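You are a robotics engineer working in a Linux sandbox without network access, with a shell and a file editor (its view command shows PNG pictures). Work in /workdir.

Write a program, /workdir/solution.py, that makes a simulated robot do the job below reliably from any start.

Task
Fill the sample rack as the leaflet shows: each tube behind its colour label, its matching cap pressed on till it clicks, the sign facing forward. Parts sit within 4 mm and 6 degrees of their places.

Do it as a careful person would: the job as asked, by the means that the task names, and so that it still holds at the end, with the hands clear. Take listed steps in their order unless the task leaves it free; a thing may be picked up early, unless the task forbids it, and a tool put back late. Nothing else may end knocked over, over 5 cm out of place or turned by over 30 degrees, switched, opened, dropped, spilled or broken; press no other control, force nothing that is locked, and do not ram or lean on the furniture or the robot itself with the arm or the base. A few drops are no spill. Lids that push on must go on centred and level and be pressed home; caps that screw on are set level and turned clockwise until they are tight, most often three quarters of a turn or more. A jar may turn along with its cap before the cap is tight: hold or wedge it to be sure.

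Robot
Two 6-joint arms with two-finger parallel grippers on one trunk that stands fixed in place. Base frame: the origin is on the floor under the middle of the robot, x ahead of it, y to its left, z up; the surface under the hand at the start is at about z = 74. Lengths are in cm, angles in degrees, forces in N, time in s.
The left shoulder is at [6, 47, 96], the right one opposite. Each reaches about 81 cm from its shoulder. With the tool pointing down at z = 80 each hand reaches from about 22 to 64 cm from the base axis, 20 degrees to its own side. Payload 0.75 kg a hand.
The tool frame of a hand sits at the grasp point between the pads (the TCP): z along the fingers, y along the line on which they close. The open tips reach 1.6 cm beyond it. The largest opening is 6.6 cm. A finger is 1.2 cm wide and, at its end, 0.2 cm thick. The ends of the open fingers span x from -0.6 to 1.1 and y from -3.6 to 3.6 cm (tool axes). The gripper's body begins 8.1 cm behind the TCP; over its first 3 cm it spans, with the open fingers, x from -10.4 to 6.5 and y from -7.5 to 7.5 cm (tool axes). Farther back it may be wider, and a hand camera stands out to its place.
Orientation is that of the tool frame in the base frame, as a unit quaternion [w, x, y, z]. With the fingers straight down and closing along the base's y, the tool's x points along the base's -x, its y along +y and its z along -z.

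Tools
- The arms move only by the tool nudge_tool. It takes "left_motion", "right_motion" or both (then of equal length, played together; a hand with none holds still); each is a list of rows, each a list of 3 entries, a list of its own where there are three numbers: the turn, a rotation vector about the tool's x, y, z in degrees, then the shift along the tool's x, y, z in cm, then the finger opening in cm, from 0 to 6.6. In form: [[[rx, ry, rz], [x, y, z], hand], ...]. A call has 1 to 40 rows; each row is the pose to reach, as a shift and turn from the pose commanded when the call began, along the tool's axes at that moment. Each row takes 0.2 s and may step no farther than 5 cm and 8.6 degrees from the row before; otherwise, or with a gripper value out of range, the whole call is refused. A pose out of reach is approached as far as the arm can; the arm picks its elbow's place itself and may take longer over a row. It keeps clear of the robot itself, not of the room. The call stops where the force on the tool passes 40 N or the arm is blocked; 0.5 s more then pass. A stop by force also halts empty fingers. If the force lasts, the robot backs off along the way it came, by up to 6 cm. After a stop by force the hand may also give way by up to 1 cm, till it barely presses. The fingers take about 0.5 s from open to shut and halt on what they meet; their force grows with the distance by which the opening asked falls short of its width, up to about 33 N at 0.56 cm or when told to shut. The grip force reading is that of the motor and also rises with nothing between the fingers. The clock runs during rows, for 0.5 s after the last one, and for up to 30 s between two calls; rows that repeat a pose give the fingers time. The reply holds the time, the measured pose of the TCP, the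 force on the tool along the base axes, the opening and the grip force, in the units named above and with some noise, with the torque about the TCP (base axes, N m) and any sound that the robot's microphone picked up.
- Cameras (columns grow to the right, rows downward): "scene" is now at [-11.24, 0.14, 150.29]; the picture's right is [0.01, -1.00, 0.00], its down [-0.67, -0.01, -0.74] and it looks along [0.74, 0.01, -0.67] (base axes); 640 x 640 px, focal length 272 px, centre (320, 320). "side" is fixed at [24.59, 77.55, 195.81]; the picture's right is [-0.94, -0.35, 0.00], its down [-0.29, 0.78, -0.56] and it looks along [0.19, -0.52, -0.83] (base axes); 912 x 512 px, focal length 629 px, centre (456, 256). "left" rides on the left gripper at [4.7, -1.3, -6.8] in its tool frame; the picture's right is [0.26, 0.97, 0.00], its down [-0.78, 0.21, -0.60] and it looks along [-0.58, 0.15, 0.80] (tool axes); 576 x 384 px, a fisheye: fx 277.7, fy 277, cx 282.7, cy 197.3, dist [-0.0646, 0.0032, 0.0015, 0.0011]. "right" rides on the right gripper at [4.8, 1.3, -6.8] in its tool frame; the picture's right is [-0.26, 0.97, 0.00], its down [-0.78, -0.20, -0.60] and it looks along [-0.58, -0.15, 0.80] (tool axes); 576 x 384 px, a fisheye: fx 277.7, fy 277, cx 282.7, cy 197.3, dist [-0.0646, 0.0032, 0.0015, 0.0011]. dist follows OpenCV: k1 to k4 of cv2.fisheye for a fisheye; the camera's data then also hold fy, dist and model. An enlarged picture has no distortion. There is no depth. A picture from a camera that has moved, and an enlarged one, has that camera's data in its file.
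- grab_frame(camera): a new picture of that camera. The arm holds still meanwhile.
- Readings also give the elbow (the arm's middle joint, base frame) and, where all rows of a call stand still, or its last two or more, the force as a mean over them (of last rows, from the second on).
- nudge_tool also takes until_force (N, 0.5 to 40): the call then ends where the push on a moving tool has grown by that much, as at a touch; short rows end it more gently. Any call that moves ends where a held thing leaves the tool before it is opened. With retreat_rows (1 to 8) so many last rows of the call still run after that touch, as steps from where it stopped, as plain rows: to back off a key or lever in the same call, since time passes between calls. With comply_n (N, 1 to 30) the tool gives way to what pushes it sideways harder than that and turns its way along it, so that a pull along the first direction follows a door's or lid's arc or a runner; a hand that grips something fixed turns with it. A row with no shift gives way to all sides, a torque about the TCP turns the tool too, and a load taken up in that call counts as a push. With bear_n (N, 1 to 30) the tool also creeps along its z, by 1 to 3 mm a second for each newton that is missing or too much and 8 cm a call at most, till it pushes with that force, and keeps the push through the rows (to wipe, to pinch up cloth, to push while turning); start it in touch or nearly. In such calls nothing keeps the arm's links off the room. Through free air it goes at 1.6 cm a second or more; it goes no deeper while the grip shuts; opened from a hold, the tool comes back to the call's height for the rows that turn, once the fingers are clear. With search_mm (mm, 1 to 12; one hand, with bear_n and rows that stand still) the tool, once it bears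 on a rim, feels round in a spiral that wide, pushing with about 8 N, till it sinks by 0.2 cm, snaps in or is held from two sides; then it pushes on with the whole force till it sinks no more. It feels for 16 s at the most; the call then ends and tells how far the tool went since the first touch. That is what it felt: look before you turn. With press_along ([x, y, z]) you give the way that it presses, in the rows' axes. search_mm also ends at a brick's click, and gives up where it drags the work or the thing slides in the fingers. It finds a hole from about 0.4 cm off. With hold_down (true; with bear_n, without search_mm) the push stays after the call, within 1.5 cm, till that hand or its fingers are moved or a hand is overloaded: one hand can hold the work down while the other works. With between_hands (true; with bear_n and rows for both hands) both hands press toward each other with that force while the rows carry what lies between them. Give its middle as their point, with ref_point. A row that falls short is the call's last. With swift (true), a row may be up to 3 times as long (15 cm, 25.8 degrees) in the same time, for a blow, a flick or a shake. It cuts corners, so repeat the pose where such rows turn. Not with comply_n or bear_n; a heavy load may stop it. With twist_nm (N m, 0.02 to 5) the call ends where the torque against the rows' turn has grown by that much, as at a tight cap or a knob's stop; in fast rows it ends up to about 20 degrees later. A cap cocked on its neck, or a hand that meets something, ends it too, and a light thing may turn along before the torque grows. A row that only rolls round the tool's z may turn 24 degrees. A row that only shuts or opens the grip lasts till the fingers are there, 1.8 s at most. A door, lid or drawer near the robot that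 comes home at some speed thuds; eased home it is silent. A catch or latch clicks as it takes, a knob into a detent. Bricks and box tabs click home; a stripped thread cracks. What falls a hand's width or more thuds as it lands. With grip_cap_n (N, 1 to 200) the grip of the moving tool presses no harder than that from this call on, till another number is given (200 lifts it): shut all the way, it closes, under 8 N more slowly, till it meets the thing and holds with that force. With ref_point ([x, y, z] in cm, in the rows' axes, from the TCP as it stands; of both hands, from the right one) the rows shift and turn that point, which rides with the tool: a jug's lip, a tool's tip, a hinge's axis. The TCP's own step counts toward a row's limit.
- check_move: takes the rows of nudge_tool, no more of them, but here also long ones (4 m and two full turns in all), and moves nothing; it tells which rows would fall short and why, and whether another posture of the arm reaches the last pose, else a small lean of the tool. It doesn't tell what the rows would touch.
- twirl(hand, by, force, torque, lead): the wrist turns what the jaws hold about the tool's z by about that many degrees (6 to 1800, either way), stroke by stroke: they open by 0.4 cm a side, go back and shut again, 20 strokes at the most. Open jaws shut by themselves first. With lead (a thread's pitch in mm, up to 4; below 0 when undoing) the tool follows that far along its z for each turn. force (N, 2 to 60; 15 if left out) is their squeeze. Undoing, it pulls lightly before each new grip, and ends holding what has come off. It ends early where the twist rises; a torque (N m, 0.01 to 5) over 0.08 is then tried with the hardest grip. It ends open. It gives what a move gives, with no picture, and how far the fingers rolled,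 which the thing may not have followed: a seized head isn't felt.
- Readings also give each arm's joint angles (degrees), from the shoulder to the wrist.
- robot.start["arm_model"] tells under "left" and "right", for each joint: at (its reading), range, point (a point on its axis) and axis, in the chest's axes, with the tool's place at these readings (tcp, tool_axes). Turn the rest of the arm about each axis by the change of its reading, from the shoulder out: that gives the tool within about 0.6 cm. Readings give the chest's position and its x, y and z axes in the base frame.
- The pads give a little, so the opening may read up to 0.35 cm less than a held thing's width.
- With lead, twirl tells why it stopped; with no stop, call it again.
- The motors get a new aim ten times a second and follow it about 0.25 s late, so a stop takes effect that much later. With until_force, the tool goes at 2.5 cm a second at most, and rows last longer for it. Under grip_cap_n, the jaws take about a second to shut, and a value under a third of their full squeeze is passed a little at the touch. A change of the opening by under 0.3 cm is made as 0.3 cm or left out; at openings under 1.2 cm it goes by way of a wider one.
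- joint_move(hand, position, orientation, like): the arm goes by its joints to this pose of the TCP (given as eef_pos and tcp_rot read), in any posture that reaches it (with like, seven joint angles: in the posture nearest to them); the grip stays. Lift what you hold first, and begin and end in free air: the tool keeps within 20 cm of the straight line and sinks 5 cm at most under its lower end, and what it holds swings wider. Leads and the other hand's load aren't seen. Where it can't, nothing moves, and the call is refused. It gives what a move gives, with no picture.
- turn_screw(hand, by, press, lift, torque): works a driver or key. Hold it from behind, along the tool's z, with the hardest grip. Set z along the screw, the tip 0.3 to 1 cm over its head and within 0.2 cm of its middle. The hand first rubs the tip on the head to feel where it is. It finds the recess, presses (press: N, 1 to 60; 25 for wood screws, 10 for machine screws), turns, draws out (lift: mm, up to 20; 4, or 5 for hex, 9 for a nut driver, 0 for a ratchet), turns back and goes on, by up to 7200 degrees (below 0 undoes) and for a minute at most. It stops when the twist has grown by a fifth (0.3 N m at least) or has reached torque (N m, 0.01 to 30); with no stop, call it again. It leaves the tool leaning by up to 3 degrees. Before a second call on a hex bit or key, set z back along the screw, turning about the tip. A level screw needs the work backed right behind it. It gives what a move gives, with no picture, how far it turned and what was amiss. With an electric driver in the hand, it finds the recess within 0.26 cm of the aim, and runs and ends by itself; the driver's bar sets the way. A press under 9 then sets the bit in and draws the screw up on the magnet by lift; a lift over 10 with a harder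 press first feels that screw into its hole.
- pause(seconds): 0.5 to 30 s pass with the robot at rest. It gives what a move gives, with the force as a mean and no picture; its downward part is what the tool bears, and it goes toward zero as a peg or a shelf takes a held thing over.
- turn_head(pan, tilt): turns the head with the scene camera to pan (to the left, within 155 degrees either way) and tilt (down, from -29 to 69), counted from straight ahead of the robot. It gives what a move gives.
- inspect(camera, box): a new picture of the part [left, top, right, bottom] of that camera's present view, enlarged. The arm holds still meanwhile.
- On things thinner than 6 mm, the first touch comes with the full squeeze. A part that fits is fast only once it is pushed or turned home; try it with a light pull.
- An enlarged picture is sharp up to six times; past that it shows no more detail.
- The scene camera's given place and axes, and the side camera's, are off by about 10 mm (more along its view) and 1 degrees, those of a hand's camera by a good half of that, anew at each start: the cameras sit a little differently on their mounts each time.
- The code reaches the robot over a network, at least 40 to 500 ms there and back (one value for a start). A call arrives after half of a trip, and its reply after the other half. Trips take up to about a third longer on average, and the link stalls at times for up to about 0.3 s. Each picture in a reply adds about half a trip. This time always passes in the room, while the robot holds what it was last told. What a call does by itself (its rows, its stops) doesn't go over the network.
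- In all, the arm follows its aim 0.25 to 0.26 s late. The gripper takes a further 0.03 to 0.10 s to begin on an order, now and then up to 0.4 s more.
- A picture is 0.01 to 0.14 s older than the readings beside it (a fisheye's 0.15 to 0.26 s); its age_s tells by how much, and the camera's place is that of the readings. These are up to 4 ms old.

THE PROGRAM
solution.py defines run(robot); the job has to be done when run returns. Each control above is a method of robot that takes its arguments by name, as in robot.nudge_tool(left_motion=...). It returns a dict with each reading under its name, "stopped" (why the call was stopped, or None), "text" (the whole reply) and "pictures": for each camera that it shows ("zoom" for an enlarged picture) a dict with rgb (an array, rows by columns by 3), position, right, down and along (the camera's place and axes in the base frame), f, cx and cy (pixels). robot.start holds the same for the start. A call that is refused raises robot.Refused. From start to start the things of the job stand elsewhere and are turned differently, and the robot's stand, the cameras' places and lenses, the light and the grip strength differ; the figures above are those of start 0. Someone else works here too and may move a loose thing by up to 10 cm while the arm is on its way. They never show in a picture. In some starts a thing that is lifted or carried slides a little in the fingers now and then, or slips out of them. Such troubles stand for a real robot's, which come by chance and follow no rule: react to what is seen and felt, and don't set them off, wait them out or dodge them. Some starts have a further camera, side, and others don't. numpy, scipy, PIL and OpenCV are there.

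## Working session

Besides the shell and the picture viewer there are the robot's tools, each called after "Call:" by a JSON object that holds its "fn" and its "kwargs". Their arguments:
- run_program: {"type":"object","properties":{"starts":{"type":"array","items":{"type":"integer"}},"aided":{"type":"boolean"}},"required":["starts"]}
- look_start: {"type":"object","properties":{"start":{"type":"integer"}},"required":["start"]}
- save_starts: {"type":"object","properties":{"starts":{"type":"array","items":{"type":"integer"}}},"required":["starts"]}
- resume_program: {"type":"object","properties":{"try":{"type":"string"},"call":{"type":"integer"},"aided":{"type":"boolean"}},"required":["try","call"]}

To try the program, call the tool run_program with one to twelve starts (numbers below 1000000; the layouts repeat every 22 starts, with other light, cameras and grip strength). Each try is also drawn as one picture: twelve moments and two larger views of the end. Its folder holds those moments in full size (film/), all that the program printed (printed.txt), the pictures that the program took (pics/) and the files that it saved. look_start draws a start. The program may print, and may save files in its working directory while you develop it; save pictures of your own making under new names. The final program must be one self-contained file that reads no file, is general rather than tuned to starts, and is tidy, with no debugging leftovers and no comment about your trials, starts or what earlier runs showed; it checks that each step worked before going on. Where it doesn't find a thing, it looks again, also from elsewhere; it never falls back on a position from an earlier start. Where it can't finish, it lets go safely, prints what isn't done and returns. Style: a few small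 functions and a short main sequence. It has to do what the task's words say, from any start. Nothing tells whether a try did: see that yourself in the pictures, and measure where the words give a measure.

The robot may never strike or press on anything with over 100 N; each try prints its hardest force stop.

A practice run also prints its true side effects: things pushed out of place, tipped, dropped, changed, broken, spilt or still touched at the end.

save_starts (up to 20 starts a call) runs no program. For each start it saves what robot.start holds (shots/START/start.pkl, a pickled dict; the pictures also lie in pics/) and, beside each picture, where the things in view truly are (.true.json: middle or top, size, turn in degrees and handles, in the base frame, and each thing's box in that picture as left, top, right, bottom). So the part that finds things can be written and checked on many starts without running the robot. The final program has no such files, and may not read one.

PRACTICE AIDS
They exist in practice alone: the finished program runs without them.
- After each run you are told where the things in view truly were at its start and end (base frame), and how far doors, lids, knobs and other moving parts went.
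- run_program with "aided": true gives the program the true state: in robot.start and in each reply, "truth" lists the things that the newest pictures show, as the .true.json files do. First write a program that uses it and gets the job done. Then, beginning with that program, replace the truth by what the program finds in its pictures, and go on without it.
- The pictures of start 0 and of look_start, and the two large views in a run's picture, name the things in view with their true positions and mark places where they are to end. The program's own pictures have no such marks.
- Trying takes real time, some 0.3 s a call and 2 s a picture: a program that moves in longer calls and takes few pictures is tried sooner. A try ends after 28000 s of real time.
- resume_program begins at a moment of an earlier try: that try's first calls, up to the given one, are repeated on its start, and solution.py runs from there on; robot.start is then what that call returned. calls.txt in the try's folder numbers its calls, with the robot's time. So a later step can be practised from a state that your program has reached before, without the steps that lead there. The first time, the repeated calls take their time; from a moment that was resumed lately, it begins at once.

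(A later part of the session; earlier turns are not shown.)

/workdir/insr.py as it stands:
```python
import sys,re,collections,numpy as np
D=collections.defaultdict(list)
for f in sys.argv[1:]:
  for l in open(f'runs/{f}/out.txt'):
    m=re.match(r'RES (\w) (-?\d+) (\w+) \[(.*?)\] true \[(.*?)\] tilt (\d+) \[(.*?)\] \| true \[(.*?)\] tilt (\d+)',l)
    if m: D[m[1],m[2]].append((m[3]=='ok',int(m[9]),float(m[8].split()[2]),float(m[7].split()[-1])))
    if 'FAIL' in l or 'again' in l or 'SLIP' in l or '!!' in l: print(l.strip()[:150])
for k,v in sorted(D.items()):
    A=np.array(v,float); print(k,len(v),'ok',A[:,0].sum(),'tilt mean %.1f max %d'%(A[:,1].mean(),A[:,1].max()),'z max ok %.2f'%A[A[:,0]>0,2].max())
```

```bash
cd /workdir && python insr.py 035_start34 | cut -c1-140; grep RES runs/035_start34/out.txt | awk -F'[][]' '{n=split($6,a," "); if(n>3) print}' | cut -c1-130
```

```text
RES C -7 FAIL [0.35 -0.56] true [0.33 -0.98 3.29] tilt 8 [0.08 -0.00 0.05 0.10 0.04 0.07] | true [0.34 -0.42 2.55] tilt 3 [-6.0, 18.6, 8.1]
again true [0.15 -0.37 3.45] tilt 13 [1.04 2.62]
RES C -7 FAIL [0.35 -0.56] true [0.32 -1.16 3.29] tilt 8 [0.01 -0.01 -0.00 0.02 0.03 0.06] | true [0.26 -0.32 2.55] tilt 2 [-6.8, 21.3, 7.7]
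again true [-0.07 -0.43 3.65] tilt 12 [0.95 2.61]
RES C -11 FAIL [0.35 -0.56] true [0.44 -0.98 3.34] tilt 11 [-0.03 0.05 -0.00 0.02 0.12 0.12] | true [0.32 -0.40 2.55] tilt 1 [-6.8, 21.9, 7.
again true [-0.16 -0.36 3.45] tilt 12 [0.95 2.66]
RES E -7 FAIL [0.35 -0.56] true [0.25 -0.89 3.48] tilt 8 [-0.06 -0.06 -0.02 0.02 -0.08] | true [0.88 -0.51 2.65] tilt 1 [8.8, -18.3, 0.7]
again true [-0.30 -0.47 3.45] tilt 12 [0.90 2.66]
RES E -7 FAIL [0.35 -0.56] true [0.49 -1.00 3.39] tilt 8 [0.06 0.04 0.07 -0.01 0.07] | true [0.82 -0.66 2.65] tilt 1 [12.8, -25.7, 3.7]
again true [-0.41 -0.34 3.66] tilt 13 [0.81 2.68]
RES E -11 FAIL [0.35 -0.56] true [0.36 -1.03 3.44] tilt 12 [-0.06 -0.05 -0.09 -0.06 -0.07] | true [0.73 -0.50 2.65] tilt 1 [9.5, -20.4, 2.0]
again true [-0.16 -0.52 3.46] tilt 13 [0.69 0.88 2.67]
RES C -7 FAIL [-0.29 0.73] true [-0.47 0.28 3.29] tilt 8 [-0.09 -0.12 -0.06 -0.10 -0.15 -0.09] | true [-0.63 0.87 2.55] tilt 1 [-8.0, 15.4, 
again true [-0.37 -0.41 3.26] tilt 12 [-0.02 -0.09 -0.10 -0.05 -0.09 -0.13]
again true [-0.60 -0.45 3.35] tilt 13 [-0.05 0.06 -0.01 -0.01 0.03 -0.04]
again true [-0.39 -0.56 3.46] tilt 14 [0.83 2.59]
RES C -7 FAIL [-0.29 0.73] true [-0.28 0.21 3.39] tilt 8 [-0.19 -0.13 -0.18 -0.17 -0.19 -0.11] | true [-0.48 0.88 2.55] tilt 1 [-7.2, 15.3, 
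again true [-0.24 -0.56 3.35] tilt 12 [0.93 2.50]
RES E -7 FAIL [-0.29 0.73] true [-0.27 0.19 3.49] tilt 7 [-0.16 -0.09 -0.10 -0.13 -0.10] | true [0.09 0.52 2.55] tilt 2 [7.3, -16.1, 2.2]
again true [-0.36 -0.41 3.45] tilt 12 [-0.02 -0.12 -0.05 -0.12 -0.11 -0.08]
again true [-0.45 -0.49 3.46] tilt 13 [-0.03 -0.03 0.01 -0.02 -0.07 -0.07]
again true [0.21 -0.45 3.55] tilt 13 [1.10 2.55]
RES E -7 FAIL [-0.29 0.73] true [-0.50 0.28 3.29] tilt 8 [-0.08 -0.10 -0.15 -0.11 -0.15] | true [0.00 0.43 2.65] tilt 2 [0.8, -1.0, -2.3]
again true [-0.37 -0.41 3.15] tilt 12 [-0.19 -0.18 -0.08 -0.14 -0.14 -0.17]
again true [-0.30 -0.62 3.15] tilt 13 [0.87 2.48]
SLIP 531 2.55 None 1.0357292330938463 [37.1, -6.3, 86.6]
SLIP 626 0.0 stopped in row 8 (left hand): the held thing left the tool; the commanded pose is now the measured one 5.02874438941366 [37.2, 
RES C -7 FAIL [-0.21 -0.04] true [-0.05 -0.52 3.49] tilt 6 [0.02 -0.04 -0.05 -0.05 -0.03 -0.01] | true [-0.30 0.01 2.55] tilt 2 [-8.4, 16.9,
again true [-0.03 -0.51 3.35] tilt 13 [0.91 2.51]
RES E -7 FAIL [-0.21 -0.04] true [-0.11 -0.61 3.59] tilt 7 [0.05 0.01 0.10 -0.06 0.09] | true [0.09 -0.11 2.55] tilt 1 [13.2, -23.4, 3.8]
again true [0.13 -0.52 3.55] tilt 13 [0.83 2.56]
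RES C -7 FAIL [-0.16 -0.05] true [-0.18 -0.37 3.29] tilt 8 [0.06 0.02 0.04 0.09 0.11 -0.00] | true [-0.37 0.08 2.55] tilt 2 [-7.5, 14.8, 7.7
again true [-0.02 -0.36 3.45] tilt 14 [0.93 2.53]
RES C -7 FAIL [-0.30 -0.06] true [-0.33 -0.49 3.58] tilt 8 [0.05 0.05 0.10 0.03 0.05 -0.03] | true [-0.51 -0.07 2.55] tilt 1 [-7.9, 13.6, 6.
again true [0.00 -0.38 3.56] tilt 13 [1.04 2.58]
RES C -7 FAIL [-0.30 -0.06] true [-0.57 -0.40 3.58] tilt 8 [0.04 0.09 0.08 0.14 0.10 0.11] | true [-0.58 0.03 2.55] tilt 1 [-7.8, 15.1, 6.7]
again true [-0.26 -0.42 3.46] tilt 13 [1.03 2.64]
SLIP 926 2.55 None 1.3798488917593517 [37.0, -6.3, 86.6]
SLIP 958 2.55 None 1.4775525119360111 [37.1, -6.4, 86.6]
RES C -7 FAIL [-0.72 0.22] true [-0.81 -0.25 3.49] tilt 9 [-0.03 -0.08 -0.13 -0.11 -0.12 -0.11] | true [-0.85 0.06 2.65] tilt 4 [-11.9, 12.5
again true [-0.50 -0.63 3.16] tilt 15 [1.03 2.48]
RES C -7 FAIL [-0.72 0.22] true [-0.81 -0.10 3.39] tilt 6 [0.01 -0.00 -0.02 0.02 -0.02 0.05] | true [-0.82 0.50 2.55] tilt 1 [-7.1, 19.4, 9.
again true [-0.36 -0.41 3.55] tilt 12 [0.03 0.04 0.08 0.01 0.02 0.08]
again true [-0.52 -0.56 3.66] tilt 13 [0.78 2.63]
RES C -11 FAIL [-0.72 0.22] true [-0.77 -0.14 3.53] tilt 12 [-0.07 -0.05 0.00 -0.04 -0.06 -0.03] | true [-0.76 0.10 2.65] tilt 4 [-9.7, 9.7,
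again true [0.16 -0.39 3.46] tilt 15 [0.11 0.03 -0.01 0.07 0.14 0.14]
again true [-0.82 -0.52 3.26] tilt 15 [0.80 2.57]
RES E -7 FAIL [-0.72 0.22] true [-0.50 -0.12 3.29] tilt 6 [0.01 -0.06 0.00 -0.13 -0.06] | true [-0.24 0.13 2.55] tilt 4 [6.7, -14.7, -0.1]
again true [-0.21 -0.43 3.56] tilt 12 [0.05 0.01 0.11 0.03 0.05 0.01]
again true [-0.43 -0.48 3.56] tilt 13 [0.07 -0.04 0.01 0.02 0.05 -0.02]
again true [0.06 -0.46 3.46] tilt 13 [0.95 2.57]
RES E -7 FAIL [-0.72 0.22] true [-0.72 -0.19 3.39] tilt 7 [-0.15 -0.16 -0.22 -0.18 -0.11] | true [-0.37 0.13 2.55] tilt 1 [11.4, -23.1, 2.9]
again true [-0.01 -0.36 3.55] tilt 12 [0.85 2.41]
RES E -11 FAIL [-0.72 0.22] true [-0.84 -0.23 3.34] tilt 12 [-0.09 -0.26 -0.13 -0.13 -0.13] | true [-0.38 0.15 2.65] tilt 1 [9.3, -19.4, 2.5
again true [-0.23 -0.45 3.46] tilt 13 [0.79 2.43]
RES C -7 FAIL [-0.15 -0.20] true [-0.01 -0.74 3.38] tilt 9 [-0.00 0.12 0.11 0.11 0.07 0.07] | true [-0.36 -0.06 2.55] tilt 3 [-5.0, 16.7, 7.
again true [-0.25 -0.41 3.15] tilt 13 [0.80 2.49]
RES E -7 FAIL [-0.15 -0.20] true [-0.22 -0.50 3.48] tilt 6 [0.13 0.08 0.02 0.01 0.10] | true [0.07 -0.25 2.55] tilt 4 [9.4, -19.0, 1.6]
again true [-0.24 -0.41 3.45] tilt 13 [0.18 0.18 0.09 0.10 0.12 0.13]
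again true [-0.65 -0.38 3.55] tilt 13 [0.09 0.10 0.10 0.10 0.13 0.11]
again true [-0.37 -0.40 3.35] tilt 13 [0.16 0.14 0.10 0.10 0.17 0.19]
again true [-0.55 -0.46 3.75] tilt 13 [0.13 0.19 0.16 0.09 0.11 0.14]
again true [-0.66 -0.38 3.65] tilt 13 [0.14 0.20 0.13 0.19 0.17 0.17]
again true [-0.66 -0.38 3.75] tilt 13 [0.17 0.22 0.21 0.20 0.20 0.20]
again true [-0.01 -0.36 3.65] tilt 14 [1.18 2.81]
RES C -7 FAIL [-0.46 0.01] true [-0.31 -0.37 3.39] tilt 7 [-0.13 -0.13 -0.14 -0.16 -0.07 -0.16] | true [-0.61 -0.06 2.55] tilt 2 [-10.7, 13.
again true [-0.22 -0.42 3.35] tilt 13 [0.84 2.56]
RES C -7 FAIL [-0.46 0.01] true [-0.69 -0.25 2.88] tilt 7 [0.03 0.03 0.03 -0.01 0.01 -0.01] | true [-0.62 -0.02 2.65] tilt 2 [-9.3, 10.8, 8.
again true [-0.08 -0.44 3.46] tilt 14 [0.89 2.53]
RES C -11 FAIL [-0.46 0.01] true [-0.51 -0.31 3.44] tilt 12 [-0.03 -0.03 -0.04 -0.02 -0.04 -0.06] | true [-0.56 0.02 2.65] tilt 2 [-7.0, 12.
again true [-0.35 -0.41 3.55] tilt 13 [0.93 2.59]
RES E -7 FAIL [-0.46 0.01] true [-0.44 -0.35 3.39] tilt 7 [-0.19 -0.29 -0.24 -0.25 -0.10] | true [-0.02 0.05 2.45] tilt 2 [12.5, -23.0, 2.8]
again true [-0.44 -0.49 3.36] tilt 13 [-0.15 -0.13 -0.13 -0.16 -0.09 -0.17]
again true [-0.43 -0.48 3.36] tilt 14 [0.69 0.82 2.46]
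RES C -7 FAIL [0.15 -0.47] true [0.27 -0.93 3.79] tilt 8 [0.08 0.06 0.05 0.00 0.10 0.06] | true [0.20 -0.26 2.55] tilt 2 [-6.7, 19.4, 6.9]
again true [0.06 -0.46 3.46] tilt 13 [0.79 2.37]
RES C -7 FAIL [-0.18 -0.38] true [-0.46 -0.84 3.29] tilt 6 [-0.05 -0.12 -0.06 -0.04 -0.05 -0.09] | true [-0.49 -0.17 2.55] tilt 3 [-4.2, 14.
again true [-0.11 -0.42 3.35] tilt 13 [0.03 0.02 0.02 0.04 0.01 -0.07]
again true [-0.82 -0.36 3.15] tilt 13 [0.00 -0.01 -0.07 -0.08 -0.01 -0.10]
again true [-0.17 -0.50 3.56] tilt 13 [0.86 2.62]
SLIP 2352 2.55 None 1.473802273030941 [37.1, -6.6, 86.5]
RES C -7 FAIL [-0.24 -0.18] true [-0.28 -0.57 3.88] tilt 6 [0.32 0.26 0.29 0.37 0.34 0.33] | true [-0.43 0.02 2.55] tilt 1 [-3.9, 11.6, 5.9]
again true [-0.21 -0.44 3.76] tilt 13 [0.87 2.91]
RES C -7 FAIL [0.20 -0.32] true [-0.02 -0.74 3.49] tilt 8 [-0.03 -0.11 -0.11 -0.01 -0.04 -0.04] | true [0.03 -0.17 2.55] tilt 3 [-8.7, 19.2,
again true [-0.19 -0.28 3.46] tilt 13 [0.97 2.54]
RES C -7 FAIL [-0.17 0.05] true [-0.31 -0.37 3.49] tilt 8 [0.11 0.07 0.12 0.06 0.16 0.11] | true [-0.38 0.16 2.55] tilt 2 [-6.0, 9.1, 7.1]
again true [-0.31 -0.33 3.55] tilt 13 [0.68 1.10 2.72]
RES C -7 FAIL [-0.37 -0.38] true [-0.51 -0.93 3.29] tilt 8 [-0.31 -0.25 -0.30 -0.24 -0.29 -0.33] | true [-0.57 -0.09 2.55] tilt 1 [-4.3, 18.
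again true [-0.24 -0.40 2.85] tilt 12 [0.81 1.95]
RES C -7 FAIL [-0.37 -0.38] true [-0.37 -0.80 3.19] tilt 9 [-0.21 -0.27 -0.21 -0.19 -0.17 -0.28] | true [-0.57 -0.13 2.55] tilt 1 [-4.5, 17.
again true [0.06 -0.46 3.36] tilt 13 [0.93 2.37]
SLIP 2853 2.55 None 1.042563340285966 [37.1, -6.6, 87.0]
RES C -11 FAIL [-0.37 -0.38] true [-0.41 -0.74 3.34] tilt 11 [-0.21 -0.22 -0.21 -0.18 -0.22 -0.18] | true [-0.67 -0.17 2.55] tilt 2 [-5.2, 1
again true [0.10 -0.31 3.35] tilt 12 [0.81 2.43]
RES E -7 FAIL [-0.37 -0.38] true [-0.34 -0.80 3.39] tilt 9 [-0.11 -0.23 -0.17 -0.27 -0.22] | true [-0.23 -0.51 2.65] tilt 6 [-1.7, 1.0, -2.8
again true [-0.27 -0.35 3.25] tilt 14 [-0.16 -0.17 -0.11 -0.11 -0.23 -0.09]
again true [-0.63 -0.39 3.45] tilt 13 [-0.07 -0.17 -0.12 -0.15 -0.11 -0.15]
again true [-0.05 -0.28 3.35] tilt 14 [0.96 2.43]
RES E -7 FAIL [-0.37 -0.38] true [-0.60 -0.68 3.08] tilt 8 [-0.16 -0.27 -0.26 -0.32 -0.28] | true [-0.08 -0.42 2.55] tilt 2 [13.1, -23.2, 4.
again true [-0.15 -0.36 3.25] tilt 13 [0.95 2.36]
RES E -11 FAIL [-0.37 -0.38] true [-0.47 -0.67 3.24] tilt 12 [-0.16 -0.18 -0.21 -0.18 -0.19] | true [-0.05 -0.41 2.55] tilt 4 [11.4, -23.9, 
again true [-0.17 -0.35 3.35] tilt 13 [-0.04 -0.09 -0.10 -0.11 -0.12 -0.14]
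again true [-0.87 -0.29 3.15] tilt 14 [-0.07 -0.14 -0.14 -0.09 -0.12 -0.12]
again true [-0.01 -0.38 3.26] tilt 14 [0.89 2.55]
RES E -7 FAIL [-0.12 0.12] true [-0.26 -0.44 3.39] tilt 7 [0.05 -0.11 -0.01 -0.07 0.49] | true [0.07 0.05 1.95] tilt 1 [10.4, -19.9, -0.7]
again true [-0.16 -0.49 3.55] tilt 13 [0.90 2.58]
SLIP 3111 2.55 None 1.672375403358231 [36.9, -6.5, 86.5]
RES C -7 FAIL [0.46 0.33] true [0.57 -0.01 3.29] tilt 8 [-0.07 -0.08 -0.08 -0.01 0.03 -0.07] | true [0.49 0.51 2.55] tilt 2 [-9.8, 18.0, 8.1
again true [0.05 -0.31 3.16] tilt 12 [1.12 2.55]
RES C -7 FAIL [-0.55 -0.07] true [-0.42 -0.41 3.68] tilt 7 [0.19 0.19 0.18 0.21 0.20 0.16] | true [-0.56 0.03 2.65] tilt 2 [-7.0, 14.1, 6.2]
again true [-0.08 -0.29 3.65] tilt 13 [1.09 2.89]
RES C -11 FAIL [-0.55 -0.07] true [-0.59 -0.54 3.64] tilt 11 [0.11 0.15 0.15 0.16 0.19 0.13] | true [-0.70 0.04 2.65] tilt 3 [-7.4, 14.2, 7.
again true [-0.01 -0.38 3.56] tilt 13 [1.02 2.83]
RES E -7 FAIL [-0.55 -0.07] true [-0.39 -0.42 3.59] tilt 8 [0.26 0.14 0.10 0.12 0.67] | true [-0.06 0.05 2.05] tilt 1 [12.0, -23.2, 0.2]
again true [-0.37 -0.27 3.65] tilt 13 [0.26 0.19 0.23 0.27 0.14 0.25]
again true [-0.59 -0.32 3.65] tilt 13 [0.98 2.69]
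RES E -7 FAIL [-0.55 -0.07] true [-0.45 -0.33 3.78] tilt 6 [0.17 0.18 0.19 0.11 0.13] | true [-0.04 -0.11 2.55] tilt 3 [7.8, -14.8, 0.2]
again true [0.16 -0.25 3.46] tilt 12 [0.73 2.72]
SLIP 3393 2.55 None 1.8979985369802677 [37.1, -6.4, 86.7]
RES E -11 FAIL [-0.55 -0.07] true [-0.52 -0.45 3.44] tilt 12 [0.18 0.11 0.15 0.05 0.34] | true [-0.14 -0.01 2.35] tilt 2 [9.2, -17.5, 0.4]
again true [-0.30 -0.50 3.56] tilt 13 [0.84 2.72]
RES C -7 FAIL [-0.32 -0.18] true [-0.41 -0.56 3.48] tilt 9 [0.15 0.15 0.14 0.12 0.05 0.16] | true [-0.52 0.10 2.55] tilt 1 [-7.1, 16.0, 6.5]
again true [-0.15 -0.37 3.46] tilt 13 [0.89 2.74]
RES E -7 FAIL [-0.32 -0.18] true [-0.38 -0.42 3.39] tilt 7 [0.04 -0.10 -0.10 -0.12 0.02] | true [-0.18 -0.11 2.55] tilt 4 [11.3, -24.6, 2.8]
again true [-0.23 -0.29 3.36] tilt 13 [0.76 2.37]
RES E -7 FAIL [-0.32 -0.18] true [-0.33 -0.51 3.59] tilt 7 [0.09 -0.01 0.04 -0.04 0.08] | true [-0.07 -0.25 2.55] tilt 4 [12.3, -24.5, 4.6]
again true [-0.07 -0.29 3.25] tilt 13 [0.11 0.15 0.15 0.19 0.88 2.72]
SLIP 3720 2.55 None 1.4310434049476726 [36.9, -6.5, 87.2]
SLIP 3795 2.55 None 1.522042068705204 [37.1, -6.3, 86.6]
RES C -7 FAIL [-0.34 -0.04] true [-0.39 -0.41 3.58] tilt 7 [0.18 0.15 0.08 0.19 0.11 0.11] | true [-0.58 0.06 2.65] tilt 1 [-8.8, 15.5, 6.3]
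again true [-0.29 -0.50 3.66] tilt 13 [1.00 2.69]
RES C -11 FAIL [-0.34 -0.04] true [-0.66 -0.45 3.64] tilt 12 [0.13 0.01 0.08 0.05 0.08 0.09] | true [-0.64 -0.03 2.55] tilt 1 [-8.5, 15.0, 6
again true [-0.09 -0.43 3.55] tilt 13 [0.84 2.68]
RES C -7 FAIL [-0.20 0.11] true [-0.31 -0.36 3.59] tilt 8 [0.05 0.03 0.03 0.08 -0.02 0.02] | true [-0.56 0.16 2.55] tilt 2 [-8.3, 13.7, 7.7]
again true [-0.23 -0.58 3.46] tilt 14 [0.83 2.64]
RES C -7 FAIL [-0.30 0.11] true [-0.19 -0.38 3.29] tilt 7 [-0.04 -0.06 -0.06 -0.12 -0.09 0.02] | true [-0.37 0.07 2.55] tilt 2 [-10.3, 15.1,
again true [0.48 -0.51 3.36] tilt 14 [1.00 2.43]
SLIP 4224 2.55 None 1.6447780278976865 [37.1, -6.4, 86.3]
RES E -7 FAIL [-0.30 0.11] true [-0.41 -0.42 3.28] tilt 8 [-0.28 -0.35 -0.11 -0.30 0.58] | true [-0.11 0.03 1.65] tilt 2 [12.6, -23.8, 0.1]
again true [-0.08 -0.44 3.36] tilt 13 [0.88 2.39]
SLIP 4283 2.55 None 1.1340264505158473 [37.2, -6.4, 86.5]
SLIP 4303 0.0 None 86.12558109697363 [-27.0, -42.3, 1.4]
SLIP 4312 0.0 None 87.16133472842402 [-27.0, -42.3, 1.4]
SLIP 4320 0.0 None 86.6863611031617 [-27.0, -42.3, 1.4]
SLIP 4332 0.0 None 86.59344961287849 [-27.0, -42.3, 1.4]
SLIP 4339 0.0 None 86.49149960253297 [-27.0, -42.3, 1.4]
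SLIP 4346 0.0 None 86.59731912178665 [-27.0, -42.3, 1.4]
SLIP 4355 0.0 None 86.15373311308504 [-27.0, -42.3, 1.4]
SLIP 4363 0.0 None 86.36002944191759 [-27.0, -42.3, 1.4]
SLIP 4371 0.0 None 86.64070885748869 [-27.0, -42.3, 1.4]
SLIP 4379 0.0 None 86.4771478921157 [-27.0, -42.3, 1.4]
SLIP 4391 0.0 None 86.61057230953448 [-27.0, -42.3, 1.4]
SLIP 4400 0.0 None 87.53142792987504 [-27.0, -42.3, 1.4]
SLIP 4407 0.0 None 86.34789109458215 [-27.0, -42.3, 1.4]
SLIP 4419 0.0 None 86.69927680723126 [-27.0, -42.3, 1.4]
SLIP 4431 0.0 None 86.49274579974183 [-27.0, -42.3, 1.4]
SLIP 4443 0.0 None 86.37995166243701 [-27.0, -42.3, 1.4]
SLIP 4455 0.0 None 86.97087734151039 [-27.0, -42.3, 1.4]
SLIP 4467 0.0 None 86.55130403182694 [-27.0, -42.3, 1.4]
SLIP 4477 0.0 None 86.40601774443661 [-27.0, -42.3, 1.4]
SLIP 4486 0.0 None 86.40974959967218 [-27.0, -42.3, 1.4]
SLIP 4494 0.0 None 86.54214160963781 [-27.0, -42.3, 1.4]
SLIP 4501 0.0 None 86.65896604204035 [-27.0, -42.3, 1.4]
SLIP 4513 0.0 None 86.22529741574526 [-27.0, -42.3, 1.4]
SLIP 4525 0.0 None 86.44726442811935 [-27.0, -42.3, 1.4]
SLIP 4536 0.0 None 86.6735444559952 [-27.0, -42.3, 1.4]
SLIP 4545 0.0 None 86.49348346324896 [-27.0, -42.3, 1.4]
SLIP 4557 0.0 None 86.48115486100629 [-27.0, -42.3, 1.4]
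SLIP 4566 0.0 None 86.72328928240516 [-27.0, -42.3, 1.4]
SLIP 4577 0.0 None 86.40960169550834 [-27.0, -42.3, 1.4]
SLIP 4589 0.0 None 87.20787853786126 [-27.0, -42.3, 1.4]
SLIP 4601 0.0 None 86.61176229044138 [-27.0, -42.3, 1.4]
SLIP 4613 0.0 None 86.61560154729443 [-27.0, -42.3, 1.4]
SLIP 4625 0.0 None 86.69380590215654 [-27.0, -42.3, 1.4]
SLIP 4633 0.0 None 86.50892563987586 [-27.0, -42.3, 1.4]
SLIP 4645 0.0 None 87.15546541576853 [-27.0, -42.3, 1.4]
SLIP 4656 0.0 None 86.32606918628835 [-27.0, -42.3, 1.4]
SLIP 4663 0.0 None 86.4418029419129 [-27.0, -42.3, 1.4]
SLIP 4671 0.0 None 86.80678950046567 [-27.0, -42.3, 1.4]
SLIP 4683 0.0 None 86.51637734398064 [-27.0, -42.3, 1.4]
SLIP 4695 0.0 None 86.84862161970234 [-27.0, -42.3, 1.4]
SLIP 4707 0.0 None 86.74102408441604 [-27.0, -42.3, 1.4]
SLIP 4718 0.0 None 86.61367088091752 [-27.0, -42.3, 1.4]
SLIP 4728 0.0 None 86.68182089855473 [-27.0, -42.3, 1.4]
SLIP 4736 0.0 None 86.82458698187057 [-27.0, -42.3, 1.4]
< truncated lines 186-4896 >
...88233877626476 [-27.0, -42.3, 1.4]
SLIP 55523 0.0 None 86.77102065943475 [-27.0, -42.3, 1.4]
SLIP 55532 0.0 None 86.94582725391068 [-27.0, -42.3, 1.4]
SLIP 55540 0.0 None 87.32465244384714 [-27.0, -42.3, 1.4]
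SLIP 55552 0.0 None 86.89551296569707 [-27.0, -42.3, 1.4]
SLIP 55564 0.0 None 87.32513363944626 [-27.0, -42.3, 1.4]
SLIP 55573 0.0 None 86.95287127692289 [-27.0, -42.3, 1.4]
SLIP 55581 0.0 None 86.73507611307512 [-27.0, -42.3, 1.4]
SLIP 55593 0.0 None 86.79414697000252 [-27.0, -42.3, 1.4]
SLIP 55604 0.0 None 87.10442086039345 [-27.0, -42.3, 1.4]
SLIP 55616 0.0 None 86.80443090641944 [-27.0, -42.3, 1.4]
SLIP 55623 0.0 None 86.83552499152823 [-27.0, -42.3, 1.4]
SLIP 55631 0.0 None 87.15567040805294 [-27.0, -42.3, 1.4]
SLIP 55641 0.0 None 86.94318434383443 [-27.0, -42.3, 1.4]
SLIP 55652 0.0 None 86.8767346153312 [-27.0, -42.3, 1.4]
SLIP 55661 0.0 None 87.43649785408404 [-27.0, -42.3, 1.4]
SLIP 55671 0.0 None 86.98061966753991 [-27.0, -42.3, 1.4]
SLIP 55682 0.0 None 87.21621530734171 [-27.0, -42.3, 1.4]
SLIP 55691 0.0 None 86.93473646337324 [-27.0, -42.3, 1.4]
SLIP 55700 0.0 None 87.22255617223743 [-27.0, -42.3, 1.4]
SLIP 55709 0.0 None 87.05267102637866 [-27.0, -42.3, 1.4]
SLIP 55721 0.0 None 86.93676377093999 [-27.0, -42.3, 1.4]
SLIP 55730 0.0 None 87.21270918166421 [-27.0, -42.3, 1.4]
SLIP 55742 0.0 None 87.20920143346414 [-27.0, -42.3, 1.4]
SLIP 55754 0.0 None 86.78585396335048 [-27.0, -42.3, 1.4]
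SLIP 55766 0.0 None 86.95277107066707 [-27.0, -42.3, 1.4]
SLIP 55778 0.0 None 87.15475794308092 [-27.0, -42.3, 1.4]
SLIP 55790 0.0 None 86.73421522592093 [-27.0, -42.3, 1.4]
SLIP 55799 0.0 None 86.91973878884644 [-27.0, -42.3, 1.4]
SLIP 55810 0.0 None 86.95746652994602 [-27.0, -42.3, 1.4]
SLIP 55817 0.0 None 86.78400605215168 [-27.0, -42.3, 1.4]
SLIP 55829 0.0 None 87.10443000183079 [-27.0, -42.3, 1.4]
SLIP 55841 0.0 None 86.98632999346829 [-27.0, -42.3, 1.4]
SLIP 55850 0.0 None 86.85080908625866 [-27.0, -42.3, 1.4]
SLIP 55859 0.0 None 86.86080469348991 [-27.0, -42.3, 1.4]
SLIP 55869 0.0 None 86.83934260988937 [-27.0, -42.3, 1.4]
SLIP 55881 0.0 None 87.7414986864671 [-27.0, -42.3, 1.4]
SLIP 55888 0.0 None 86.95503123057992 [-27.0, -42.3, 1.4]
SLIP 55900 0.0 None 87.09307328254914 [-27.0, -42.3, 1.4]
SLIP 55912 0.0 None 86.75876534422173 [-27.0, -42.3, 1.4]
SLIP 55920 0.0 None 87.16242766741946 [-27.0, -42.3, 1.4]
SLIP 55932 0.0 None 86.57911273203227 [-27.0, -42.3, 1.4]
SLIP 55944 0.0 None 87.00533687562927 [-27.0, -42.3, 1.4]
SLIP 55953 0.0 None 86.8016276736674 [-27.0, -42.3, 1.4]
SLIP 55965 0.0 None 86.88326098499387 [-27.0, -42.3, 1.4]
SLIP 55977 0.0 None 86.62663314551412 [-27.0, -42.3, 1.4]
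SLIP 55989 0.0 None 86.90803472520264 [-27.0, -42.3, 1.4]
SLIP 56001 0.0 None 86.79956582864808 [-27.0, -42.3, 1.4]
SLIP 56008 0.0 None 86.95372690586815 [-27.0, -42.3, 1.4]
SLIP 56020 0.0 None 86.84105469098006 [-27.0, -42.3, 1.4]
SLIP 56032 0.0 None 87.04843461478201 [-27.0, -42.3, 1.4]
SLIP 56044 0.0 None 86.76345986165086 [-27.0, -42.3, 1.4]
SLIP 56056 0.0 None 86.87867555423537 [-27.0, -42.3, 1.4]
SLIP 56068 0.0 None 86.89022486051687 [-27.0, -42.3, 1.4]
SLIP 56077 0.0 None 87.00368233539655 [-27.0, -42.3, 1.4]
SLIP 56089 0.0 None 86.84393327484827 [-27.0, -42.3, 1.4]
SLIP 56098 0.0 None 86.8815236193203 [-27.0, -42.3, 1.4]
SLIP 56110 0.0 None 87.21965661214546 [-27.0, -42.3, 1.4]
SLIP 56119 0.0 None 86.92801180592903 [-27.0, -42.3, 1.4]
SLIP 56131 0.0 None 86.92630227218427 [-27.0, -42.3, 1.4]
SLIP 56143 0.0 None 86.9447714454482 [-27.0, -42.3, 1.4]
SLIP 56155 0.0 None 86.69224407333303 [-27.0, -42.3, 1.4]
SLIP 56167 0.0 None 87.15955855573274 [-27.0, -42.3, 1.4]
SLIP 56179 0.0 None 87.03795810359345 [-27.0, -42.3, 1.4]
SLIP 56189 0.0 None 86.69309358337425 [-27.0, -42.3, 1.4]
SLIP 56201 0.0 None 86.78338335170241 [-27.0, -42.3, 1.4]
SLIP 56213 0.0 None 87.57558425208524 [-27.0, -42.3, 1.4]
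SLIP 56225 0.0 None 86.82443060239173 [-27.0, -42.3, 1.4]
SLIP 56237 0.0 None 87.27827599735019 [-27.0, -42.3, 1.4]
SLIP 56249 0.0 None 86.83984981008375 [-27.0, -42.3, 1.4]
SLIP 56261 0.0 None 86.74849354386966 [-27.0, -42.3, 1.4]
SLIP 56273 0.0 None 86.75191551928214 [-27.0, -42.3, 1.4]
SLIP 56282 0.0 None 87.05141492701824 [-27.0, -42.3, 1.4]
SLIP 56294 0.0 None 87.44311688705345 [-27.0, -42.3, 1.4]
SLIP 56306 0.0 None 86.86935668075382 [-27.0, -42.3, 1.4]
SLIP 56315 0.0 None 86.81962295239002 [-27.0, -42.3, 1.4]
SLIP 56323 0.0 None 86.85536631919906 [-27.0, -42.3, 1.4]
SLIP 56335 0.0 None 87.05476289357217 [-27.0, -42.3, 1.4]
SLIP 56347 0.0 None 86.77632936267437 [-27.0, -42.3, 1.4]
SLIP 56359 0.0 None 86.61445989649434 [-27.0, -42.3, 1.4]
SLIP 56371 0.0 None 87.07251614942494 [-27.0, -42.3, 1.4]
SLIP 56380 0.0 None 87.44874190793837 [-27.0, -42.3, 1.4]
SLIP 56388 0.0 None 86.66985567584217 [-27.0, -42.3, 1.4]
SLIP 56400 0.0 None 86.78536439122084 [-27.0, -42.3, 1.4]
SLIP 56411 0.0 None 86.76916625813111 [-27.0, -42.3, 1.4]
SLIP 56423 0.0 None 86.94815619840533 [-27.0, -42.3, 1.4]
SLIP 56435 0.0 None 87.43140346251357 [-27.0, -42.3, 1.4]
SLIP 56447 0.0 None 86.74846765838633 [-27.0, -42.3, 1.4]
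SLIP 56459 0.0 None 86.87199652096328 [-27.0, -42.3, 1.4]
SLIP 56471 0.0 None 86.6274162940106 [-27.0, -42.3, 1.4]
SLIP 56480 0.0 None 87.00355500728968 [-27.0, -42.3, 1.4]
SLIP 56492 0.0 None 86.93393200613181 [-27.0, -42.3, 1.4]
SLIP 56499 0.0 None 86.71038609037619 [-27.0, -42.3, 1.4]
SLIP 56511 0.0 None 86.94789996202395 [-27.0, -42.3, 1.4]
SLIP 56520 0.0 None 86.88816631599458 [-27.0, -42.3, 1.4]
SLIP 56527 0.0 None 86.99000290418623 [-27.0, -42.3, 1.4]
SLIP 56539 0.0 None 86.67355401971078 [-27.0, -42.3, 1.4]
SLIP 56548 0.0 None 86.74018401252539 [-27.0, -42.3, 1.4]
SLIP 56560 0.0 None 86.87587361007596 [-27.0, -42.3, 1.4]
SLIP 56572 0.0 None 86.63426572763956 [-27.0, -42.3, 1.4]
SLIP 56584 0.0 None 86.72052559616203 [-27.0, -42.3, 1.4]
SLIP 56596 0.0 None 87.01378112924614 [-27.0, -42.3, 1.4]
SLIP 56608 0.0 None 86.80717119987509 [-27.0, -42.3, 1.4]
('C', '-11') 34 ok 28.0 tilt mean 1.9 max 5 z max ok 0.05
('C', '-7') 68 ok 42.0 tilt mean 1.6 max 4 z max ok 0.05
('E', '-11') 33 ok 29.0 tilt mean 1.6 max 4 z max ok 0.05
('E', '-7') 68 ok 51.0 tilt mean 2.0 max 6 z max ok 0.05
RES C -7 FAIL [0.35 -0.56] true [0.33 -0.98 3.29] tilt 8 [0.08 -0.00 0.05 0.10 0.04 0.07] | true [0.34 -0.42 2.55] tilt 3 [-6.0, 1
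RES C -7 FAIL [0.35 -0.56] true [0.32 -1.16 3.29] tilt 8 [0.01 -0.01 -0.00 0.02 0.03 0.06] | true [0.26 -0.32 2.55] tilt 2 [-6.8, 
RES C -11 FAIL [0.35 -0.56] true [0.44 -0.98 3.34] tilt 11 [-0.03 0.05 -0.00 0.02 0.12 0.12] | true [0.32 -0.40 2.55] tilt 1 [-6.8
RES E -7 FAIL [0.35 -0.56] true [0.25 -0.89 3.48] tilt 8 [-0.06 -0.06 -0.02 0.02 -0.08] | true [0.88 -0.51 2.65] tilt 1 [8.8, -18.
RES E -7 FAIL [0.35 -0.56] true [0.49 -1.00 3.39] tilt 8 [0.06 0.04 0.07 -0.01 0.07] | true [0.82 -0.66 2.65] tilt 1 [12.8, -25.7,
RES E -11 FAIL [0.35 -0.56] true [0.36 -1.03 3.44] tilt 12 [-0.06 -0.05 -0.09 -0.06 -0.07] | true [0.73 -0.50 2.65] tilt 1 [9.5, -
RES C -7 FAIL [-0.29 0.73] true [-0.47 0.28 3.29] tilt 8 [-0.09 -0.12 -0.06 -0.10 -0.15 -0.09] | true [-0.63 0.87 2.55] tilt 1 [-8
RES C -7 FAIL [-0.29 0.73] true [-0.28 0.21 3.39] tilt 8 [-0.19 -0.13 -0.18 -0.17 -0.19 -0.11] | true [-0.48 0.88 2.55] tilt 1 [-7
RES E -7 FAIL [-0.29 0.73] true [-0.27 0.19 3.49] tilt 7 [-0.16 -0.09 -0.10 -0.13 -0.10] | true [0.09 0.52 2.55] tilt 2 [7.3, -16.
RES E -7 FAIL [-0.29 0.73] true [-0.50 0.28 3.29] tilt 8 [-0.08 -0.10 -0.15 -0.11 -0.15] | true [0.00 0.43 2.65] tilt 2 [0.8, -1.0
RES E -7 ok [-0.14 0.01] true [-0.11 -0.45 3.59] tilt 7 [0.01 0.02 0.79 2.48] | true [0.02 0.04 0.05] tilt 1 [11.3, -18.9, 6.3]
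RES C -7 FAIL [-0.21 -0.04] true [-0.05 -0.52 3.49] tilt 6 [0.02 -0.04 -0.05 -0.05 -0.03 -0.01] | true [-0.30 0.01 2.55] tilt 2 [-
RES E -7 FAIL [-0.21 -0.04] true [-0.11 -0.61 3.59] tilt 7 [0.05 0.01 0.10 -0.06 0.09] | true [0.09 -0.11 2.55] tilt 1 [13.2, -23.
RES E -7 ok [-0.21 -0.04] true [-0.50 -0.32 3.08] tilt 6 [-0.02 -0.01 0.49 0.73 2.55] | true [-0.08 -0.01 0.05] tilt 4 [-7.3, 15.9
RES C -7 FAIL [-0.16 -0.05] true [-0.18 -0.37 3.29] tilt 8 [0.06 0.02 0.04 0.09 0.11 -0.00] | true [-0.37 0.08 2.55] tilt 2 [-7.5,
RES E -7 ok [-0.16 -0.05] true [-0.18 -0.53 3.39] tilt 8 [-0.04 -0.14 0.17 0.67 1.28 2.49] | true [0.02 0.03 0.05] tilt 1 [9.5, -1
RES C -7 FAIL [-0.30 -0.06] true [-0.33 -0.49 3.58] tilt 8 [0.05 0.05 0.10 0.03 0.05 -0.03] | true [-0.51 -0.07 2.55] tilt 1 [-7.9
RES C -7 FAIL [-0.30 -0.06] true [-0.57 -0.40 3.58] tilt 8 [0.04 0.09 0.08 0.14 0.10 0.11] | true [-0.58 0.03 2.55] tilt 1 [-7.8, 
RES E -7 ok [-0.30 -0.06] true [-0.26 -0.59 3.39] tilt 8 [-0.01 0.00 0.30 0.79 2.46] | true [0.09 -0.04 0.05] tilt 2 [-8.8, 18.7, 
RES E -7 ok [-0.30 -0.06] true [-0.33 -0.51 3.59] tilt 7 [0.04 0.02 0.50 0.85 2.53] | true [-0.06 -0.03 0.05] tilt 3 [-0.7, 2.3, 1
RES C -7 FAIL [-0.72 0.22] true [-0.81 -0.25 3.49] tilt 9 [-0.03 -0.08 -0.13 -0.11 -0.12 -0.11] | true [-0.85 0.06 2.65] tilt 4 [-
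RES C -7 FAIL [-0.72 0.22] true [-0.81 -0.10 3.39] tilt 6 [0.01 -0.00 -0.02 0.02 -0.02 0.05] | true [-0.82 0.50 2.55] tilt 1 [-7.1
RES C -11 FAIL [-0.72 0.22] true [-0.77 -0.14 3.53] tilt 12 [-0.07 -0.05 0.00 -0.04 -0.06 -0.03] | true [-0.76 0.10 2.65] tilt 4 [
RES E -7 FAIL [-0.72 0.22] true [-0.50 -0.12 3.29] tilt 6 [0.01 -0.06 0.00 -0.13 -0.06] | true [-0.24 0.13 2.55] tilt 4 [6.7, -14.
RES E -7 FAIL [-0.72 0.22] true [-0.72 -0.19 3.39] tilt 7 [-0.15 -0.16 -0.22 -0.18 -0.11] | true [-0.37 0.13 2.55] tilt 1 [11.4, -
RES E -11 FAIL [-0.72 0.22] true [-0.84 -0.23 3.34] tilt 12 [-0.09 -0.26 -0.13 -0.13 -0.13] | true [-0.38 0.15 2.65] tilt 1 [9.3, 
RES C -7 FAIL [-0.15 -0.20] true [-0.01 -0.74 3.38] tilt 9 [-0.00 0.12 0.11 0.11 0.07 0.07] | true [-0.36 -0.06 2.55] tilt 3 [-5.0
RES E -7 FAIL [-0.15 -0.20] true [-0.22 -0.50 3.48] tilt 6 [0.13 0.08 0.02 0.01 0.10] | true [0.07 -0.25 2.55] tilt 4 [9.4, -19.0,
RES C -7 FAIL [-0.46 0.01] true [-0.31 -0.37 3.39] tilt 7 [-0.13 -0.13 -0.14 -0.16 -0.07 -0.16] | true [-0.61 -0.06 2.55] tilt 2 [
RES C -7 FAIL [-0.46 0.01] true [-0.69 -0.25 2.88] tilt 7 [0.03 0.03 0.03 -0.01 0.01 -0.01] | true [-0.62 -0.02 2.65] tilt 2 [-9.3
RES C -11 FAIL [-0.46 0.01] true [-0.51 -0.31 3.44] tilt 12 [-0.03 -0.03 -0.04 -0.02 -0.04 -0.06] | true [-0.56 0.02 2.65] tilt 2 
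RES E -7 FAIL [-0.46 0.01] true [-0.44 -0.35 3.39] tilt 7 [-0.19 -0.29 -0.24 -0.25 -0.10] | true [-0.02 0.05 2.45] tilt 2 [12.5, -
RES C -7 FAIL [0.15 -0.47] true [0.27 -0.93 3.79] tilt 8 [0.08 0.06 0.05 0.00 0.10 0.06] | true [0.20 -0.26 2.55] tilt 2 [-6.7, 19
RES E -7 ok [-0.03 -0.13] true [-0.53 -0.63 3.29] tilt 7 [0.12 0.15 0.61 1.07 2.63] | true [0.00 0.02 0.05] tilt 2 [-8.8, 19.6, 8.
RES C -7 FAIL [-0.18 -0.38] true [-0.46 -0.84 3.29] tilt 6 [-0.05 -0.12 -0.06 -0.04 -0.05 -0.09] | true [-0.49 -0.17 2.55] tilt 3 
RES C -7 FAIL [-0.24 -0.18] true [-0.28 -0.57 3.88] tilt 6 [0.32 0.26 0.29 0.37 0.34 0.33] | true [-0.43 0.02 2.55] tilt 1 [-3.9, 
RES E -7 ok [-0.24 -0.18] true [-0.34 -0.49 3.79] tilt 7 [0.21 0.20 0.83 2.79] | true [-0.07 0.13 0.05] tilt 1 [10.9, -20.3, 4.5]
RES C -7 FAIL [0.20 -0.32] true [-0.02 -0.74 3.49] tilt 8 [-0.03 -0.11 -0.11 -0.01 -0.04 -0.04] | true [0.03 -0.17 2.55] tilt 3 [-
RES E -7 ok [0.20 -0.32] true [0.13 -0.60 3.38] tilt 8 [-0.07 -0.18 -0.16 0.28 0.98 2.37] | true [0.28 0.02 0.05] tilt 4 [10.4, -1
RES C -7 FAIL [-0.17 0.05] true [-0.31 -0.37 3.49] tilt 8 [0.11 0.07 0.12 0.06 0.16 0.11] | true [-0.38 0.16 2.55] tilt 2 [-6.0, 9
RES E -7 ok [-0.17 0.05] true [-0.16 -0.39 3.69] tilt 9 [0.14 0.07 0.64 0.83 2.61] | true [0.02 0.05 0.05] tilt 2 [-1.1, 2.4, 9.4]
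RES C -7 FAIL [-0.37 -0.38] true [-0.51 -0.93 3.29] tilt 8 [-0.31 -0.25 -0.30 -0.24 -0.29 -0.33] | true [-0.57 -0.09 2.55] tilt 1 
RES C -7 FAIL [-0.37 -0.38] true [-0.37 -0.80 3.19] tilt 9 [-0.21 -0.27 -0.21 -0.19 -0.17 -0.28] | true [-0.57 -0.13 2.55] tilt 1 
RES C -11 FAIL [-0.37 -0.38] true [-0.41 -0.74 3.34] tilt 11 [-0.21 -0.22 -0.21 -0.18 -0.22 -0.18] | true [-0.67 -0.17 2.55] tilt 
RES E -7 FAIL [-0.37 -0.38] true [-0.34 -0.80 3.39] tilt 9 [-0.11 -0.23 -0.17 -0.27 -0.22] | true [-0.23 -0.51 2.65] tilt 6 [-1.7,
RES E -7 FAIL [-0.37 -0.38] true [-0.60 -0.68 3.08] tilt 8 [-0.16 -0.27 -0.26 -0.32 -0.28] | true [-0.08 -0.42 2.55] tilt 2 [13.1,
RES E -11 FAIL [-0.37 -0.38] true [-0.47 -0.67 3.24] tilt 12 [-0.16 -0.18 -0.21 -0.18 -0.19] | true [-0.05 -0.41 2.55] tilt 4 [11.
RES E -7 FAIL [-0.12 0.12] true [-0.26 -0.44 3.39] tilt 7 [0.05 -0.11 -0.01 -0.07 0.49] | true [0.07 0.05 1.95] tilt 1 [10.4, -19.
RES C -7 FAIL [0.46 0.33] true [0.57 -0.01 3.29] tilt 8 [-0.07 -0.08 -0.08 -0.01 0.03 -0.07] | true [0.49 0.51 2.55] tilt 2 [-9.8,
RES C -7 FAIL [-0.55 -0.07] true [-0.42 -0.41 3.68] tilt 7 [0.19 0.19 0.18 0.21 0.20 0.16] | true [-0.56 0.03 2.65] tilt 2 [-7.0, 
RES C -11 FAIL [-0.55 -0.07] true [-0.59 -0.54 3.64] tilt 11 [0.11 0.15 0.15 0.16 0.19 0.13] | true [-0.70 0.04 2.65] tilt 3 [-7.4
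RES E -7 FAIL [-0.55 -0.07] true [-0.39 -0.42 3.59] tilt 8 [0.26 0.14 0.10 0.12 0.67] | true [-0.06 0.05 2.05] tilt 1 [12.0, -23.2
RES E -7 FAIL [-0.55 -0.07] true [-0.45 -0.33 3.78] tilt 6 [0.17 0.18 0.19 0.11 0.13] | true [-0.04 -0.11 2.55] tilt 3 [7.8, -14.8
RES E -11 FAIL [-0.55 -0.07] true [-0.52 -0.45 3.44] tilt 12 [0.18 0.11 0.15 0.05 0.34] | true [-0.14 -0.01 2.35] tilt 2 [9.2, -17
RES C -7 FAIL [-0.32 -0.18] true [-0.41 -0.56 3.48] tilt 9 [0.15 0.15 0.14 0.12 0.05 0.16] | true [-0.52 0.10 2.55] tilt 1 [-7.1, 
RES E -7 FAIL [-0.32 -0.18] true [-0.38 -0.42 3.39] tilt 7 [0.04 -0.10 -0.10 -0.12 0.02] | true [-0.18 -0.11 2.55] tilt 4 [11.3, -
RES E -7 FAIL [-0.32 -0.18] true [-0.33 -0.51 3.59] tilt 7 [0.09 -0.01 0.04 -0.04 0.08] | true [-0.07 -0.25 2.55] tilt 4 [12.3, -2
RES E -7 ok [-0.14 0.17] true [-0.19 -0.53 3.19] tilt 7 [0.05 0.01 0.70 2.44] | true [0.11 0.10 0.05] tilt 2 [11.6, -20.0, 5.1]
RES C -7 FAIL [-0.34 -0.04] true [-0.39 -0.41 3.58] tilt 7 [0.18 0.15 0.08 0.19 0.11 0.11] | true [-0.58 0.06 2.65] tilt 1 [-8.8, 
RES C -11 FAIL [-0.34 -0.04] true [-0.66 -0.45 3.64] tilt 12 [0.13 0.01 0.08 0.05 0.08 0.09] | true [-0.64 -0.03 2.55] tilt 1 [-8.
RES E -7 ok [-0.34 -0.04] true [-0.48 -0.50 3.39] tilt 8 [0.04 -0.01 0.56 1.09 2.59] | true [0.02 0.04 0.05] tilt 2 [-10.0, 19.7, 
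RES E -7 ok [-0.34 -0.04] true [-0.41 -0.44 3.49] tilt 7 [0.15 -0.02 0.05 0.02 0.91 2.58] | true [-0.07 0.12 0.05] tilt 1 [8.0, -1
RES C -7 FAIL [-0.20 0.11] true [-0.31 -0.36 3.59] tilt 8 [0.05 0.03 0.03 0.08 -0.02 0.02] | true [-0.56 0.16 2.55] tilt 2 [-8.3, 
RES E -7 ok [-0.20 0.11] true [-0.13 -0.46 3.29] tilt 8 [0.09 0.02 0.46 0.98 2.55] | true [0.16 0.03 0.05] tilt 1 [-3.7, 7.2, 9.0]
RES C -7 FAIL [-0.30 0.11] true [-0.19 -0.38 3.29] tilt 7 [-0.04 -0.06 -0.06 -0.12 -0.09 0.02] | true [-0.37 0.07 2.55] tilt 2 [-1
RES E -7 FAIL [-0.30 0.11] true [-0.41 -0.42 3.28] tilt 8 [-0.28 -0.35 -0.11 -0.30 0.58] | true [-0.11 0.03 1.65] tilt 2 [12.6, -2
RES E -7 ok [-0.30 0.11] true [-0.39 -0.28 3.18] tilt 8 [-0.21 -0.24 -0.14 -0.23 0.79 2.43] | true [0.13 0.10 -0.05] tilt 1 [6.4, 
```

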